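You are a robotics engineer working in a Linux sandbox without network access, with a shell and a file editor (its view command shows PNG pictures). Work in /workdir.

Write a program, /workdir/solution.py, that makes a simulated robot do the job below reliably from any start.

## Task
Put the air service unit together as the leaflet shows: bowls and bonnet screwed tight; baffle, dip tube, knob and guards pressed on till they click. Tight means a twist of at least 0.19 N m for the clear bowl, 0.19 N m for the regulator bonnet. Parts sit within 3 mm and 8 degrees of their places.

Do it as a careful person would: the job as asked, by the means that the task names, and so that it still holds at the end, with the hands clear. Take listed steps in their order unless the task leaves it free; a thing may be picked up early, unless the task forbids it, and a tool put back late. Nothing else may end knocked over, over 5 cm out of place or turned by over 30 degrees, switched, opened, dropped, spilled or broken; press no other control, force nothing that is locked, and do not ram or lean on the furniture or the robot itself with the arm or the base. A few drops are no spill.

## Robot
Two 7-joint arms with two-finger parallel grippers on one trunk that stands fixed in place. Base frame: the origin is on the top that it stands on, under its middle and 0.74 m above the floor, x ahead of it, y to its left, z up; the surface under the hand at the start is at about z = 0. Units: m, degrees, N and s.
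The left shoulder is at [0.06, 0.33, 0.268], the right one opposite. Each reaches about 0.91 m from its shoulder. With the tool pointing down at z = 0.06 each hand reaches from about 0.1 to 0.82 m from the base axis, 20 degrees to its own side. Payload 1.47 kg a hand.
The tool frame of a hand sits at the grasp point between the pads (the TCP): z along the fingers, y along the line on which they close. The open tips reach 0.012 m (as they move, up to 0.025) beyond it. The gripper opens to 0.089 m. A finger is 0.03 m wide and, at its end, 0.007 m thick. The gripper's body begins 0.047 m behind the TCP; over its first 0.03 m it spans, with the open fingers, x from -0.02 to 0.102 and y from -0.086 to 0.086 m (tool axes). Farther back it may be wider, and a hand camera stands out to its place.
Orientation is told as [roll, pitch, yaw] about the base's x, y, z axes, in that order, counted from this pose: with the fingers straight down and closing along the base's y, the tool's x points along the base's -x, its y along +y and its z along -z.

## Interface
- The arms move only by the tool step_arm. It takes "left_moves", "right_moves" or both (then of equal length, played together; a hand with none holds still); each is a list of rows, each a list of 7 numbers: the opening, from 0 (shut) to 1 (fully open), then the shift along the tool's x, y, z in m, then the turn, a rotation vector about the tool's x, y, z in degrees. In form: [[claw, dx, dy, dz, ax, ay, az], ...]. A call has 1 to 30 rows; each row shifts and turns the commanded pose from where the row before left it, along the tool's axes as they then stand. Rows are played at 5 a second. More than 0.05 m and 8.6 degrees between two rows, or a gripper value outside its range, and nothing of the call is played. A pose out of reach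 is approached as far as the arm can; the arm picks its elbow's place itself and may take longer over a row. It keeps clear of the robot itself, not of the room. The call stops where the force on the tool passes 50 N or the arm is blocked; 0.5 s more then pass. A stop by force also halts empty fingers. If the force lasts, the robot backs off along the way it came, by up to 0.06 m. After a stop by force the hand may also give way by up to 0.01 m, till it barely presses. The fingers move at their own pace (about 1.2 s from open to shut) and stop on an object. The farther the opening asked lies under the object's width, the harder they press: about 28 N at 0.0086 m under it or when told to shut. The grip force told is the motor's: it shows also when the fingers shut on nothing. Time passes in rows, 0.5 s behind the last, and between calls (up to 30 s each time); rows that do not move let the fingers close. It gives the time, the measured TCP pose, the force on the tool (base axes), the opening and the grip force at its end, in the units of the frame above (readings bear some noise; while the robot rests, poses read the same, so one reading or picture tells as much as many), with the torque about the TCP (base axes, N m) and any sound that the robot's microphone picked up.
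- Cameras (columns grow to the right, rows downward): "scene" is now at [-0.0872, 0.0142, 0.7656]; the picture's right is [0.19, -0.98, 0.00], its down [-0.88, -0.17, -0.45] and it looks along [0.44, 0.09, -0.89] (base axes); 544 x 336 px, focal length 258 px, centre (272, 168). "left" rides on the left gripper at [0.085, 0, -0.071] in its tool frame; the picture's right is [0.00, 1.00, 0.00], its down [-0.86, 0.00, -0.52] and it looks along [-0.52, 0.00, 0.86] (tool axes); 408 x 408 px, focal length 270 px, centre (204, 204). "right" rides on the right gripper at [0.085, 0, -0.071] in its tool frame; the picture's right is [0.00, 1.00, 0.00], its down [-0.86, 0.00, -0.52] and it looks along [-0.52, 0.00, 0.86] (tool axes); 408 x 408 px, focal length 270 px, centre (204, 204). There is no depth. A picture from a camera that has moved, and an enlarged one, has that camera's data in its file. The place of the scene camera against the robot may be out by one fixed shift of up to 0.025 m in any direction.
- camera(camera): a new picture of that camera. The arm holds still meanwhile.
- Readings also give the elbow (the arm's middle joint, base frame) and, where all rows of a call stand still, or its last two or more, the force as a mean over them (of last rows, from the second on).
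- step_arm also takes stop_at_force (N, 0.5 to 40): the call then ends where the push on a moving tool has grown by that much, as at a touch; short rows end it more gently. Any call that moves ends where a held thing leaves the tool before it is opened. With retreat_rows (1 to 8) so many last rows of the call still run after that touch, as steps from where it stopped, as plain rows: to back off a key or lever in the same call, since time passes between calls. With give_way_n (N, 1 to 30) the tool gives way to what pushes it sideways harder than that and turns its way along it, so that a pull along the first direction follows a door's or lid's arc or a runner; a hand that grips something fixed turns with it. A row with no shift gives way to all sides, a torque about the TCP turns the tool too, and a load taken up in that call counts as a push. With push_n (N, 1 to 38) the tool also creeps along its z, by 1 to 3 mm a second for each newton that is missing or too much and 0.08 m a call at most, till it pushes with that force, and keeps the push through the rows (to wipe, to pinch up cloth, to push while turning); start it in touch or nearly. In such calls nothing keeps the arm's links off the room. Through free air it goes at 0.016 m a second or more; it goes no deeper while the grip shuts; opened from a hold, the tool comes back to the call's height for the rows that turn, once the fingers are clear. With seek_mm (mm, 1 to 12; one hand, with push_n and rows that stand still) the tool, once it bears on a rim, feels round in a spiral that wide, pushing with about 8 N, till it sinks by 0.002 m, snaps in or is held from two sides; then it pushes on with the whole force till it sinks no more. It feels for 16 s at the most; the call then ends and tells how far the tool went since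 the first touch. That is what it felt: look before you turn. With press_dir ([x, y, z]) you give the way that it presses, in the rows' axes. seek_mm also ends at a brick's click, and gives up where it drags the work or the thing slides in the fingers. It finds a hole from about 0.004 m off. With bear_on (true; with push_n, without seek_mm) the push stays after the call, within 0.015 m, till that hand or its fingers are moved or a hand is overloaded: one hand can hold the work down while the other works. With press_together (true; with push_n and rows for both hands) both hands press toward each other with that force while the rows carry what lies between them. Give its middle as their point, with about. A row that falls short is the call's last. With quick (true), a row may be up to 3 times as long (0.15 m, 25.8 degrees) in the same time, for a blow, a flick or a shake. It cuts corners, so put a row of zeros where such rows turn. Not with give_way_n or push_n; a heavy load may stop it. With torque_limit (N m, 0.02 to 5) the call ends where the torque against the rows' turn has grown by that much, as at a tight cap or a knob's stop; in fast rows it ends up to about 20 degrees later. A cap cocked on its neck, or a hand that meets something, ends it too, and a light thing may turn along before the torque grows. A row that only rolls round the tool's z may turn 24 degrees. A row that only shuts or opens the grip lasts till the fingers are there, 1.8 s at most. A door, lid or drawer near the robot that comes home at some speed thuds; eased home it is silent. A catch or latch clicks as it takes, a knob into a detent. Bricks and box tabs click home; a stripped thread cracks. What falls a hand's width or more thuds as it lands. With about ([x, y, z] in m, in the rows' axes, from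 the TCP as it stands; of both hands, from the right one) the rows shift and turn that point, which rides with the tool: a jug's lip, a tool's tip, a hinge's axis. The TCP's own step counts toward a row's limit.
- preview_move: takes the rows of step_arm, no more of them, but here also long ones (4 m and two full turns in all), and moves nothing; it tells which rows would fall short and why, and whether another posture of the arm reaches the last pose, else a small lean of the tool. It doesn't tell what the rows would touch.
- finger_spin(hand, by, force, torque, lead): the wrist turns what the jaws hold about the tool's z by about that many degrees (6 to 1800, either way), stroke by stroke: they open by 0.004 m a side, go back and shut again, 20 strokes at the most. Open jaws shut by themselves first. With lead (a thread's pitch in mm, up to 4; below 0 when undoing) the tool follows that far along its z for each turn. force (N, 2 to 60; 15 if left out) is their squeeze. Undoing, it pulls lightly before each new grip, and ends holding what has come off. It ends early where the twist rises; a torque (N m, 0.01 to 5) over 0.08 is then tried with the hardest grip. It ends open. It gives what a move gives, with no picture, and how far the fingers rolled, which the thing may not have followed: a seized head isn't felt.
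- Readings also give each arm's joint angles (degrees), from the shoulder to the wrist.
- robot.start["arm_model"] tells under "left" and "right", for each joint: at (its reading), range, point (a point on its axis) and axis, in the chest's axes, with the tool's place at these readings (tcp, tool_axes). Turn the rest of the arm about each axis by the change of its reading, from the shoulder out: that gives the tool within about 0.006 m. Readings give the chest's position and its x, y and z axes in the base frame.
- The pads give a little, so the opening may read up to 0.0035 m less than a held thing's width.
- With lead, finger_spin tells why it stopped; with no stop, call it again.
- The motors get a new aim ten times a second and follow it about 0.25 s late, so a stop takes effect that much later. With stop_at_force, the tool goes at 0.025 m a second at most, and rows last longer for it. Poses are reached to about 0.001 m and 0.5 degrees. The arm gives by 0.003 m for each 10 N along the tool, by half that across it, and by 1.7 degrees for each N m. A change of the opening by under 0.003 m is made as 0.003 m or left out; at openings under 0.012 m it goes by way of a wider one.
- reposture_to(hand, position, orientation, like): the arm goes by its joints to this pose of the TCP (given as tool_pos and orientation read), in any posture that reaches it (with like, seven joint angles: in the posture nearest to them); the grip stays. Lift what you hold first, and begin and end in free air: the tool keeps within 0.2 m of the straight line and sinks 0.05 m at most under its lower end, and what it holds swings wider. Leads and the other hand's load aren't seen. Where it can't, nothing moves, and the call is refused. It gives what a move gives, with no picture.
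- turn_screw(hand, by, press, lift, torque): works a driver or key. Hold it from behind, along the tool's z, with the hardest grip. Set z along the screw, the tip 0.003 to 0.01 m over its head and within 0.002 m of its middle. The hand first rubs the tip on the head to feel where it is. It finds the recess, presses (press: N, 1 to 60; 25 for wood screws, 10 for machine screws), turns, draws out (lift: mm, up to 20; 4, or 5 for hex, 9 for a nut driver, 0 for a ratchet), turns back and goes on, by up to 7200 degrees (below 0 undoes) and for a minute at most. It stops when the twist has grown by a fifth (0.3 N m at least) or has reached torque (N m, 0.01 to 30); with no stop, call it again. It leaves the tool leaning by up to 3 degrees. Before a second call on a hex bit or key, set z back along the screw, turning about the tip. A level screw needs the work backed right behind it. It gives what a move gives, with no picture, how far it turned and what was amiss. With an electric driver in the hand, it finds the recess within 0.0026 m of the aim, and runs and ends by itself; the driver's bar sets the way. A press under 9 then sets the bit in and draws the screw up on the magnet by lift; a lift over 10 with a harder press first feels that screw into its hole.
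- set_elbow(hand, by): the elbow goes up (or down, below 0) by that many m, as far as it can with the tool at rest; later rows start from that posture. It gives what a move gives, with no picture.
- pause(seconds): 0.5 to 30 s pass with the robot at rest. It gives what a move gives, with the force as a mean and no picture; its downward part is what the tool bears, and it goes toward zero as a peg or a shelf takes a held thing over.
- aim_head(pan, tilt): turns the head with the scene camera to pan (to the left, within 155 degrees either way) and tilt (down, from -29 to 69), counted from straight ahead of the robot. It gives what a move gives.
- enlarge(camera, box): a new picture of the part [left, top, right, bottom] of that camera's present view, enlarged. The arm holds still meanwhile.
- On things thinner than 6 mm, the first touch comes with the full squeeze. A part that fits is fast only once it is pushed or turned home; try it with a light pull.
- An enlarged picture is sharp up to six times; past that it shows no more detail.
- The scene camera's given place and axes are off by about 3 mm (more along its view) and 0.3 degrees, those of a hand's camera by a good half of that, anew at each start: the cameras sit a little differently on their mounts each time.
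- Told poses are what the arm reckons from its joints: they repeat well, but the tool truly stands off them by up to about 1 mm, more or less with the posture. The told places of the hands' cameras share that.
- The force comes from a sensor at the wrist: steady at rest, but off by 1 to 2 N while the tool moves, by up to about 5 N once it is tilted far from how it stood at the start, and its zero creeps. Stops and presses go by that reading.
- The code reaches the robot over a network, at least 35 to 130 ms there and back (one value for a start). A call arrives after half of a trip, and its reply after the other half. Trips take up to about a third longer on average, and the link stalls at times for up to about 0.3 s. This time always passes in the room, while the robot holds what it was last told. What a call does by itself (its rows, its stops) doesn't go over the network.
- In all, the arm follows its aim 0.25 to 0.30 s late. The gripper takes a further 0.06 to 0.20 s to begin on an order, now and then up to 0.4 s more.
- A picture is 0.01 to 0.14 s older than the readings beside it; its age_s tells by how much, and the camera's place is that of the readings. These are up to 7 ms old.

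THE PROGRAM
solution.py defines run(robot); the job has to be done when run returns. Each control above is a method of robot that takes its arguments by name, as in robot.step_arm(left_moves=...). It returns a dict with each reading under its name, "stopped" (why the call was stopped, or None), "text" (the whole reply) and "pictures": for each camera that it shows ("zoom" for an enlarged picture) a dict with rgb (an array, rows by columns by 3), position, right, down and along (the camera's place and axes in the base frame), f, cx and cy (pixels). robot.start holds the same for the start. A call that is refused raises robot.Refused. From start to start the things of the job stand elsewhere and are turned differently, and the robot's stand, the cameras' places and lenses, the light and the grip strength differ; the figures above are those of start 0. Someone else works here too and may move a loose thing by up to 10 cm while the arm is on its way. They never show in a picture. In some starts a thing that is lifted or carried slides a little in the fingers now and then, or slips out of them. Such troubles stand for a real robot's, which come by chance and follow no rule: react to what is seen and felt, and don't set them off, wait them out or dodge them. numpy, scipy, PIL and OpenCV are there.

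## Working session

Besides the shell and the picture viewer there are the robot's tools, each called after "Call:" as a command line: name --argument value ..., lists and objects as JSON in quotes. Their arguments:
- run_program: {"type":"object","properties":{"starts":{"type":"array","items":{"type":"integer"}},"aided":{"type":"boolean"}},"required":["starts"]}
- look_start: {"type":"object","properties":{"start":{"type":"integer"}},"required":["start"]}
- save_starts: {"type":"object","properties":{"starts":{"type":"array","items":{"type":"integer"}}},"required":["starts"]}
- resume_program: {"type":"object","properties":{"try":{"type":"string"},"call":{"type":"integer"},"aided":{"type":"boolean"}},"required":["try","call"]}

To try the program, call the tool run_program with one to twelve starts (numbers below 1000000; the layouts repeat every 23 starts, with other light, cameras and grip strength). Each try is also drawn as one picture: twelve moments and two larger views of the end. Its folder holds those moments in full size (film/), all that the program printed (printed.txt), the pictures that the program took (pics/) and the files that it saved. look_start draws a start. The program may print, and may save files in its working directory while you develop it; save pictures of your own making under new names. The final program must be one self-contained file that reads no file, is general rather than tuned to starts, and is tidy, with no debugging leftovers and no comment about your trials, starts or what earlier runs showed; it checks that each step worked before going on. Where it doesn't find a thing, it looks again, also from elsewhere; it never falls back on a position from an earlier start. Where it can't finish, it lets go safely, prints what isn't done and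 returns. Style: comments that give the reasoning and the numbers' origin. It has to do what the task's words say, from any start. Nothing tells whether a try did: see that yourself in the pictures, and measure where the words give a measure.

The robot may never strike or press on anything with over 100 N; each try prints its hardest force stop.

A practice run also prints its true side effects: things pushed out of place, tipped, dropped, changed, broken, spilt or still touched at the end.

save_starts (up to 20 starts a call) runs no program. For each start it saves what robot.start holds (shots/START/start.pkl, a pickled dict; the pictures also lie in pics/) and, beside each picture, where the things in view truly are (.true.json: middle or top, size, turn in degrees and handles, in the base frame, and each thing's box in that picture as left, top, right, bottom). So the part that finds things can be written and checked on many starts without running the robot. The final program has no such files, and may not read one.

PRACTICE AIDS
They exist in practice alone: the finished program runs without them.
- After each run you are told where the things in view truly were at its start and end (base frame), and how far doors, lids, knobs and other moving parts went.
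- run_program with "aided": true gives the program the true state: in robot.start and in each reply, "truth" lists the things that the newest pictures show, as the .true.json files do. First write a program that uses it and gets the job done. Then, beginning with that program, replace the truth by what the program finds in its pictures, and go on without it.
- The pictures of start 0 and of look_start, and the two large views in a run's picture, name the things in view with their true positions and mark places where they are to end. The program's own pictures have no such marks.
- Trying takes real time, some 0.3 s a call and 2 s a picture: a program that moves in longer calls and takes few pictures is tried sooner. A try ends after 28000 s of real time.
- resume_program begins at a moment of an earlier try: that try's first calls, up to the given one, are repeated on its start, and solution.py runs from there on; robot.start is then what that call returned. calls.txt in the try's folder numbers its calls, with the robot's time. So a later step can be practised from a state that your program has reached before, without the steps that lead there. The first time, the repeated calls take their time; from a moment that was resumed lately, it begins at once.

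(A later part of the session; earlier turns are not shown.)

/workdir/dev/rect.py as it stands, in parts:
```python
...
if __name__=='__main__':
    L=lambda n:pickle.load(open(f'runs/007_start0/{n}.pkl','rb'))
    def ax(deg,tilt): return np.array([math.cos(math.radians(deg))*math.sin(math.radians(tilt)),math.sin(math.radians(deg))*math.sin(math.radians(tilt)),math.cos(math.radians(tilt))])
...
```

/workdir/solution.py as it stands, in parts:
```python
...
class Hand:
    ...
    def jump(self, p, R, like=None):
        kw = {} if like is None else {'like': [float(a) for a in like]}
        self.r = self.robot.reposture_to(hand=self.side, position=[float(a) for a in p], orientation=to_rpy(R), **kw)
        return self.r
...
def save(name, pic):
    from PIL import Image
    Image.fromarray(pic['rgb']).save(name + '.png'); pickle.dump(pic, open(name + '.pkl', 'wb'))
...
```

```bash
cd /workdir
mkdir -p src; cat > src/10_geometry.py <<'EOF'
import math
from dataclasses import dataclass

import cv2
import numpy as np
from scipy.optimize import least_squares
from scipy.spatial.transform import Rotation

MM = 0.001
X, Y, Z = np.eye(3)
TOOL_DOWN = np.diag([-1.0, 1.0, -1.0])   # the pose that the robot calls [0, 0, 0]


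class Trouble(Exception):
    """A step went wrong in a way that a new attempt may mend."""


# ---------------------------------------------------------------- geometry

def norm(v):
    return float(np.linalg.norm(v))


def unit(v):
    return np.asarray(v, float) / norm(v)


def flat(v):
    """The level part of a vector or point."""
    return np.array([v[0], v[1], 0.0])


def heading(degrees):
    return np.array([math.cos(math.radians(degrees)), math.sin(math.radians(degrees)), 0.0])


def turn(axis, degrees):
    return Rotation.from_rotvec(unit(axis) * degrees, degrees=True).as_matrix()


def angle(a, b):
    return math.degrees(math.atan2(norm(np.cross(a, b)), float(np.dot(a, b))))


def swing(a, b):
    """The shortest rotation that takes direction a to direction b."""
    axis = np.cross(a, b)
    return np.eye(3) if norm(axis) < 1e-9 else turn(axis, angle(a, b))


def frame(z, x):
    """Axes with the given z, and x as near to the given one as it can be."""
    z = unit(z)
    if norm(np.cross(z, x)) < 1e-9:
        x = np.roll(z, 1) * [1, -1, 1]
    x = unit(x - np.dot(x, z) * z)
    return np.stack([x, np.cross(z, x), z], 1)


def spaced(a, b, count):
    return np.linspace(np.asarray(a, float), np.asarray(b, float), count)


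class Box:
    def __init__(self, low, high, origin=np.zeros(3), axes=np.eye(3)):
        low, high = np.array(low, float), np.array(high, float)
        self.centre, self.axes, self.half = origin + axes @ (low + high) / 2, axes, (high - low) / 2
        self.reach = norm(self.half)

    def distance(self, points):
        d = np.abs((points - self.centre) @ self.axes) - self.half
        return np.linalg.norm(np.maximum(d, 0), axis=-1) + np.minimum(d.max(-1), 0)


class Rod:
    """A solid cylinder between two points."""

    def __init__(self, a, b, radius):
        a, b = np.array(a, float), np.array(b, float)
        self.centre, self.axis, self.radius, self.half = (a + b) / 2, unit(b - a), radius, norm(b - a) / 2
        self.reach = math.hypot(radius, self.half)

    def distance(self, points):
        d = points - self.centre
        along = d @ self.axis
        out = np.sqrt(np.maximum((d * d).sum(-1) - along * along, 0)) - self.radius
        over = np.abs(along) - self.half
        return np.hypot(np.maximum(out, 0), np.maximum(over, 0)) + np.minimum(np.maximum(out, over), 0)


def distance_to(solids, points, within=0.08):
    """Distance of each point from the nearest solid, exact up to `within`."""
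    cloud = points.reshape(-1, 3)
    low, high = cloud.min(0), cloud.max(0)
    best = np.full(len(cloud), within)
    for solid in solids:
        reach = solid.reach + within
        if norm(solid.centre - np.clip(solid.centre, low, high)) < reach:
            near = ((cloud - solid.centre) ** 2).sum(1) < reach ** 2
            best[near] = np.minimum(best[near], solid.distance(cloud[near]))
    return best.reshape(points.shape[:-1])


EOF
cat > src/20_parts.py <<'EOF'
# ---------------------------------------------------------------- the parts

class Shape:
    """A turned part, given by its outer profile: (radius, height) in mm from the foot up."""

    def __init__(self, *profile):
        points = np.array([(0, profile[0][1]), *profile, (0, profile[-1][1])], float) * MM
        self.r, self.h = points.T
        self.height, self.radius = self.h[-1], self.r.max()

    def radius_at(self, h):
        return np.interp(h, self.h + np.arange(len(self.h)) * 1e-9, self.r, left=0, right=0)

    def widest(self, low, high):
        return float(self.radius_at(np.linspace(low, high, 40)).max())

    def solids(self, base, axis):
        steps = [i for i in range(len(self.h) - 1) if self.h[i + 1] - self.h[i] > 1.4 * MM]
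        tops = [self.h[i] for i in steps[1:]] + [self.height]
        feet = [self.h[0]] + tops[:-1]
        return [Rod(base + foot * axis, base + top * axis, max(self.r[i], self.r[i + 1]))
                for i, foot, top in zip(steps, feet, tops)]

    def surface(self, base, axis, around=16):
        """Points on the profile's corners, all the way round."""
        a = np.linspace(0, 2 * np.pi, around, endpoint=False)
        ring = np.stack([np.cos(a), np.sin(a), 0 * a], 1) @ frame(axis, X).T
        return base + self.h[1:-1, None, None] * axis + self.r[1:-1, None, None] * ring

    def outline(self, base, axis, eye, pitch):
        """Points about `pitch` apart on the silhouette seen from `eye`, and their tangents."""
        axes = frame(axis, eye - base)
        ex, _, ez = (eye - base) @ axes
        r, h = self.r, self.h
        length = np.hypot(np.diff(r), np.diff(h))
        tr, th = np.diff(r) / length, np.diff(h) / length
        found = []
        for i in range(len(length)):
            # A cone's flank shows as the two lines along which the view grazes it.
            cos = (r[i] + tr[i] * (ez - h[i]) / th[i]) / max(ex, 1e-9) if th[i] > 0 else 2
            if abs(cos) < 1:
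                s = np.arange(pitch / 2, length[i], pitch)
                for sin in (math.sqrt(1 - cos * cos), -math.sqrt(1 - cos * cos)):
                    tangent = np.array([tr[i] * cos, tr[i] * sin, th[i]])
                    points = [r[i] * cos, r[i] * sin, h[i]] + s[:, None] * tangent
                    found.append(np.hstack([points, np.tile(tangent, (len(s), 1))]))
            # An outer corner shows where one of its faces is turned to the eye and one away.
            if i > 0 and tr[i - 1] * th[i] - th[i - 1] * tr[i] > 0:
                a = np.linspace(0, 2 * np.pi, max(12, int(2 * np.pi * r[i] / pitch)), endpoint=False)
                facing = [th[k] * (ex * np.cos(a) - r[i]) - tr[k] * (ez - h[i]) > 0 for k in (i - 1, i)]
                a = a[facing[0] != facing[1]]
                found.append(np.stack([r[i] * np.cos(a), r[i] * np.sin(a), h[i] + 0 * a,
                                       -np.sin(a), np.cos(a), 0 * a], 1))
        found = np.vstack(found)
        rays = [ex, 0, ez] - found[:, :3]
        rays /= np.linalg.norm(rays, axis=1, keepdims=True)
        steps = np.linspace(0, 1, 48)[1:] ** 1.5 * math.hypot(2 * self.radius, self.height)
        way = found[:, None, :3] + steps[:, None] * rays[:, None]
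        hidden = (np.hypot(way[..., 0], way[..., 1]) < self.radius_at(way[..., 2]) - 0.1 * MM).any(1)
        return base + found[~hidden, :3] @ axes.T, found[~hidden, 3:] @ axes.T


SHAPES = dict(
    ring=Shape((16.3, 0), (17, 0.7), (17, 9.3), (16.3, 10)),
    element=Shape((12.4, 0), (13, 0.6), (13, 33.4), (12.4, 34)),
    baffle=Shape((16, 0), (16, 3), (9, 3), (9, 16), (8, 17)),
    dip=Shape((9.5, 0), (10, 0.5), (10, 13.5), (9.5, 14), (4, 14), (4, 48), (6.4, 48), (7, 48.6), (7, 58.8), (5.8, 60)),
    pspring=Shape((6.8, 0), (7.3, 0.7), (7.3, 14.3), (6.8, 15)),
    poppet=Shape((6.8, 0), (7.3, 0.5), (7.3, 8.5), (6.8, 9), (3, 9), (3, 17), (2, 18)),
    diaphragm=Shape((20, 0), (20, 2.5), (14, 2.5), (14, 4), (7, 4), (7, 17.3), (5.3, 19)),
    mspring=Shape((9.5, 0), (10.4, 1.2), (10.4, 34.8), (9.5, 36)),
    button=Shape((12.5, 0), (13, 0.5), (13, 10), (12, 11)),
    bonnet=Shape((24.3, 0), (25, 0.7), (25, 18), (17.5, 26), (17.5, 63.3), (16.8, 64), (6, 64), (6, 74.5), (4.5, 76)),
    knob=Shape((18.3, 0), (19, 0.7), (19, 20.5), (17.5, 22)),
    bowl=Shape((22, 0), (22, 82), (20.5, 86), (15, 89), (6, 89.5), (6, 93.5), (3, 93.5), (3, 99)),
    guard=Shape((25.2, 0), (25.6, 0.4), (25.6, 63.6), (25.2, 64)),
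)


EOF
cat > src/30_edges.py <<'EOF'
# ---------------------------------------------------------------- pictures and edges

class Picture:
    """A picture with its camera; `fix` is the camera's mounting error in its own axes."""

    def __init__(self, told, fix=np.zeros(6)):
        self.rgb, self.f, self.middle = told["rgb"], told["f"], np.array([told["cx"], told["cy"]])
        self.size = np.array(self.rgb.shape[1::-1])
        self.told_axes = np.array([told["right"], told["down"], told["along"]]).T
        self.told_eye = np.array(told["position"])
        self.smooth = cv2.GaussianBlur(self.rgb.astype(np.float32), (0, 0), 0.8)
        self.mount(fix)

    def mount(self, fix):
        self.eye = self.told_eye + self.told_axes @ fix[:3]
        self.axes = self.told_axes @ Rotation.from_rotvec(fix[3:]).as_matrix()

    def depth(self, points):
        return (points - self.eye) @ self.axes[:, 2]

    def pixels(self, points):
        d = (points - self.eye) @ self.axes
        return self.middle + self.f * d[..., :2] / np.maximum(d[..., 2:], 1e-3)

    def ground(self, pixels, z=0.0):
        """Where the rays through these pixels meet the level z."""
        d = (np.asarray(pixels, float) - self.middle) / self.f
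        rays = np.concatenate([d, np.ones_like(d[..., :1])], -1) @ self.axes.T
        return self.eye + rays * (z - self.eye[2]) / np.minimum(rays[..., 2:], -1e-3)

    def grain(self, point):
        """The size of a pixel at that point, in m."""
        return max(float(self.depth(point)), 0.02) / self.f

    def inside(self, pixels, border=0):
        return ((pixels > border) & (pixels < self.size - border)).all(-1)

    def colours(self, pixels):
        at = np.asarray(pixels - 0.5, np.float32).reshape(len(pixels), -1, 2)
        found = cv2.remap(self.smooth, at, None, cv2.INTER_LINEAR, borderMode=cv2.BORDER_REPLICATE)
        return found.reshape(*pixels.shape[:-1], 3)

    def normals(self, points, tangents):
        at = self.pixels(points)
        along = self.pixels(points + 1e-4 * tangents) - at
        along /= np.linalg.norm(along, axis=1, keepdims=True) + 1e-12
        return at, along[:, ::-1] * [1, -1]

    def visible(self, points, screens):
        """Which points lie in the picture with none of the solids in front of them."""
        seen = self.inside(self.pixels(points), 4) & (self.depth(points) > 0.02)
        if screens and len(points):
            rays = self.eye - points
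            rays /= np.linalg.norm(rays, axis=1, keepdims=True)
            way = points[:, None] + rays[:, None] * np.linspace(0.04, 0.37, 44)[:, None] ** 2
            seen &= distance_to(screens, way, 0.002).min(1) > 0
        return seen

    def edges(self, at, normals, width):
        """Offset along each normal to the likeliest edge within `width` pixels, and its contrast."""
        t = np.arange(-width - 1, width + 1.01, 0.5)
        line = at[:, None] + t[:, None] * normals[:, None]
        sideways = (normals[:, ::-1] * [1, -1])[:, None]
        seen = sum(self.colours(line + k * sideways) for k in (-1.5, 0, 1.5)) / 3
        slope = np.linalg.norm(seen[:, 2:] - seen[:, :-2], axis=2)
        t = t[2:-2]
        left, mid, right = slope[:, :-2], slope[:, 1:-1], slope[:, 2:]
        # Past some contrast an edge is simply there, and the nearer one wins over a brighter one.
        merit = (mid >= left) * (mid > right) * mid / (mid + 6) * np.exp(-(t / width) ** 2)
        best = (np.arange(len(at)), merit.argmax(1))
        bend = np.minimum(left[best] - 2 * mid[best] + right[best], -1e-6)
        offset = t[best[1]] + np.clip(0.25 * (left[best] - right[best]) / bend, -0.25, 0.25)
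        return offset, mid[best] * (merit[best] > 0)

    def edge_maps(self):
        """How much of an edge there is at each pixel, for twelve directions of its normal."""
        gx, gy = (cv2.Sobel(self.smooth, cv2.CV_32F, *d, scale=1 / 8) for d in ((1, 0), (0, 1)))
        xx, xy, yy = (gx * gx).sum(2), (gx * gy).sum(2), (gy * gy).sum(2)
        across = [np.sqrt(np.maximum(xx * math.cos(a) ** 2 + xy * math.sin(2 * a) + yy * math.sin(a) ** 2, 0))
                  for a in np.arange(12) * np.pi / 12]
        maps = [np.maximum(across[k] - across[k - 6], 0) for k in range(12)]
        return [cv2.GaussianBlur(cv2.dilate(m / (m + 4), np.ones((3, 3))), (0, 0), 1.2) for m in maps]

    def best_shift(self, maps, points, tangents, reach):
        """The shift in pixels, up to `reach`, that lays these edges best on the picture's."""
        at, normals = self.normals(points, tangents)
        keep = self.inside(at, 2)
        slots = np.round(np.arctan2(normals[:, 1], normals[:, 0]) * 12 / np.pi).astype(int) % 12
        padded = [np.pad(m, reach, constant_values=0.1) for m in maps]
        votes = np.zeros((2 * reach + 1,) * 2, np.float32)
        for (u, v), k in zip(at[keep].astype(int), slots[keep]):
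            votes += padded[k][v:v + 2 * reach + 1, u:u + 2 * reach + 1]
        v, u = np.unravel_index(votes.argmax(), votes.shape)
        return np.array([u - reach, v - reach]), votes[v, u] / max(len(at), 1)


def shifts(directions, sigma):
    return [(np.concatenate([d, np.zeros(3)]), sigma) for d in directions]


def turns(directions, degrees):
    return [(np.concatenate([np.zeros(3), d]), math.radians(degrees)) for d in directions]


def fit_edges(pictures, model, pivot, freedoms, widths=(6, 4, 3, 2, 2)):
    """Move a rigid model onto the pictures' edges.

    model(picture, shift, rotation) gives its visible edge points and tangents after it was
    turned about `pivot` and shifted; `freedoms` are the motions allowed, each with how far it is
    likely to go. Returns the shift, the rotation and the share of the edges that were found.
    """
    twists = np.array([twist * sigma for twist, sigma in freedoms])
    amount, share = np.zeros(len(twists)), 0.0
    for width in widths:
        motion = amount @ twists
        normal, pull, hits = np.eye(len(twists)), -amount, []
        for picture in pictures:
            points, tangents = model(picture, motion[:3], Rotation.from_rotvec(motion[3:]).as_matrix())
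            if len(points) < 8:
                continue
            at, normals = picture.normals(points, tangents)
            offset, contrast = picture.edges(at, normals, width)
            arms = points - pivot - motion[:3]
            slopes = np.stack([((picture.pixels(points + 1e-3 * (t[:3] + np.cross(t[3:], arms))) - at)
                                * normals).sum(1) / 1e-3 for t in twists], 1)
            weight = contrast / (contrast + 6) / (1 + (2.5 * offset / width) ** 2) ** 2
            normal += slopes.T @ (weight[:, None] * slopes)
            pull = pull + slopes.T @ (weight * offset)
            hits.append((contrast > 3) & (np.abs(offset) < 1.5))
        amount = amount + np.linalg.solve(normal, pull)
        share = float(np.concatenate(hits).mean()) if hits else 0.0
    motion = amount @ twists
    return motion[:3], Rotation.from_rotvec(motion[3:]).as_matrix(), share


def fit_shape(pictures, shape, base, axis, freedoms, screens=(), **how):
    """The pose near (base, axis) at which a turned shape fits the pictures, and how well."""
    pivot = base + axis * shape.height / 2

    def model(picture, shift, rotation):
        points, tangents = shape.outline(pivot + shift + rotation @ (base - pivot), rotation @ axis,
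                                         picture.eye, 3 * picture.grain(pivot))
        seen = picture.visible(points, screens)
        return points[seen], tangents[seen]

    shift, rotation, share = fit_edges(pictures, model, pivot, freedoms, **how)
    return pivot + shift + rotation @ (base - pivot), rotation @ axis, share


def search_shape(picture, shape, base, axis, reach, yaws=(0,)):
    """Slide (and turn) a shape over the level it rests on to where its outline fits best."""
    pivot, maps, tries = base + axis * shape.height / 2, picture.edge_maps(), []
    for yaw in yaws:
        turned = turn(Z, yaw) @ axis
        edges = shape.outline(pivot - turned * shape.height / 2, turned, picture.eye, 4 * picture.grain(pivot))
        shift, merit = picture.best_shift(maps, *edges, int(reach / picture.grain(pivot)))
        tries.append((merit, picture.ground(picture.pixels(pivot) + shift, pivot[2]), turned))
    _, pivot, axis = max(tries, key=lambda t: t[0])
    return pivot - axis * shape.height / 2, axis


EOF
cat > dev/util.py <<'EOF'
import pickle,json,glob,os,sys,time
from PIL import Image
def load(path):
    if os.path.exists(path+'.pkl'): return pickle.load(open(path+'.pkl','rb'))
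    return dict(json.load(open(path+'.json')),rgb=np.array(Image.open(path+'.png').convert('RGB')))
def dots(pic,pts,col=(255,0,0),im=None):
    im=pic.rgb.copy() if im is None else im
    for u,v in pic.pixels(pts):
        if 0<=u<im.shape[1] and 0<=v<im.shape[0]: im[int(v),int(u)]=col
    return im
def grid(tiles,cols,path='/workdir/pics/a.png',scale=1):
    h=max(t.shape[0] for t in tiles);w=max(t.shape[1] for t in tiles)
    W=np.zeros((h*((len(tiles)+cols-1)//cols),w*cols,3),np.uint8)
    for k,t in enumerate(tiles): W[k//cols*h:k//cols*h+t.shape[0],k%cols*w:k%cols*w+t.shape[1]]=t
    if scale!=1: W=cv2.resize(W,None,fx=scale,fy=scale,interpolation=cv2.INTER_AREA)
    Image.fromarray(W).save(path)
def label(im,t):
    im=np.ascontiguousarray(im); cv2.putText(im,t,(3,14),0,0.5,(255,0,255)); return im
EOF
cat > /tmp/t1.py <<'EOF'
for f in ('src/10_geometry.py','src/20_parts.py','src/30_edges.py','dev/util.py'): exec(open(f).read())
T={'ring':[0.286,0.38],'pspring':[0.278,0.201],'baffle':[0.364,0.392],'element':[0.205,0.468],'button':[0.274,0.043],'diaphragm':[0.434,-0.113],'mspring':[0.255,-0.09],'poppet':[0.34,-0.265],'knob':[0.094,-0.085]}
zs=sorted(glob.glob('runs/004_start0/pics/*zoom.png'))
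order=['ring','pspring','baffle','element','guard','bowl','dip','button','filter','reg','oiler','diaphragm','mspring','poppet','bonnet','knob']
items=[(n,z[:-4]) for n,z in zip(order,zs) if n in T and n!='knob']+[(n,'runs/007_start0/'+f+'_l') for n,f in [('baffle','baffle'),('button','button'),('diaphragm','dia'),('knob','knob'),('mspring','mspring'),('poppet','poppet')]]
tiles=[]
def go(n,f,b,a,lying):
    pic=Picture(load(f)); sh=SHAPES[n]; t=time.time()
    b1,a1=search_shape(pic,sh,b+[0.004,-0.003,0],a,0.012,(-10,-5,0,5,10) if lying else (0,))
    b2,a2,share=fit_shape([pic],sh,b1,a1,shifts([X,Y],0.003)+shifts([Z],0.002)+(turns([Z],5) if lying else []))
    P,Tn=sh.outline(b2,a2,pic.eye,3*pic.grain(b2)); at,nr=pic.normals(P,Tn); off,c=pic.edges(at,nr,3)
    print(n,np.round((b2-b)*1000,1),round(angle(a,a2),1),'share %.2f rms %.2f px, %.3f mm/px t %.2f'%(share,np.median(abs(off)),pic.grain(b2)*1000,time.time()-t))
    tiles.append(label(dots(pic,P),n))
for n,f in items: go(n,f,np.array(T[n]+[0.]),Z,False)
def ax(d,t): return heading(d)*math.sin(math.radians(t))+Z*math.cos(math.radians(t))
for n,c,a in [('guard',[0.394,0.494,0.0256],ax(-119,90)),('bowl',[0.235,0.109,0.022],ax(-171,90)),('dip',[0.462,0.136,0.0083],ax(97,93.6)),('bonnet',[0.582,-0.138,0.0185],ax(-139,97))]:
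    go(n,'runs/007_start0/'+n+'_t',np.array(c)-a*SHAPES[n].height/2,a,True)
grid(tiles[2:3]+tiles[5:6]+tiles[8:],4)
EOF
python3 /tmp/t1.py
```

```text
ring [-1.2 -1.1  3.4] 0.0 share 1.00 rms 0.21 px, 0.136 mm/px t 0.05
pspring [ 0.2 -0.6 -3.2] 0.0 share 0.82 rms 0.55 px, 0.140 mm/px t 0.03
baffle [ 1.5 -1.2 -1.5] 0.0 share 0.74 rms 0.98 px, 0.140 mm/px t 0.03
element [-0.6 -0.6  1.3] 0.0 share 0.99 rms 0.23 px, 0.142 mm/px t 0.03
button [-1.6 -1.3  2.1] 0.0 share 1.00 rms 0.07 px, 0.135 mm/px t 0.03
diaphragm [ 2.6  1.  -0.1] 0.0 share 0.86 rms 0.38 px, 0.139 mm/px t 0.04
mspring [ 2.9  1.6 -1.4] 0.0 share 0.98 rms 0.38 px, 0.145 mm/px t 0.03
poppet [1.1 1.3 2.5] 0.0 share 0.71 rms 0.71 px, 0.137 mm/px t 0.03
baffle [-2.3  0.  -0.5] 0.0 share 0.78 rms 0.39 px, 0.165 mm/px t 0.03
button [ 0.3 -3.1  1.6] 0.0 share 0.86 rms 0.32 px, 0.161 mm/px t 0.03
diaphragm [ 0.9 -0.   0.2] 0.0 share 0.61 rms 0.73 px, 0.134 mm/px t 0.04
knob [ 5.7 -1.6  1.9] 0.0 share 0.98 rms 0.25 px, 0.184 mm/px t 0.03
mspring [ 0.8 -1.5 -0.8] 0.0 share 0.46 rms 1.36 px, 0.137 mm/px t 0.03
poppet [ 3.1 -0.5 -0.2] 0.0 share 0.62 rms 0.71 px, 0.126 mm/px t 0.03
guard [ 0.8 -2.3  1. ] 3.8 share 1.00 rms 0.45 px, 0.244 mm/px t 0.05
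bowl [-0.1 -1.1  0. ] 0.2 share 0.84 rms 0.37 px, 0.329 mm/px t 0.05
dip [-0.9 -1.   1.9] 0.4 share 0.97 rms 0.20 px, 0.195 mm/px t 0.05
bonnet [ 3.6  0.6 -2.5] 1.0 share 0.72 rms 0.87 px, 0.284 mm/px t 0.04
```

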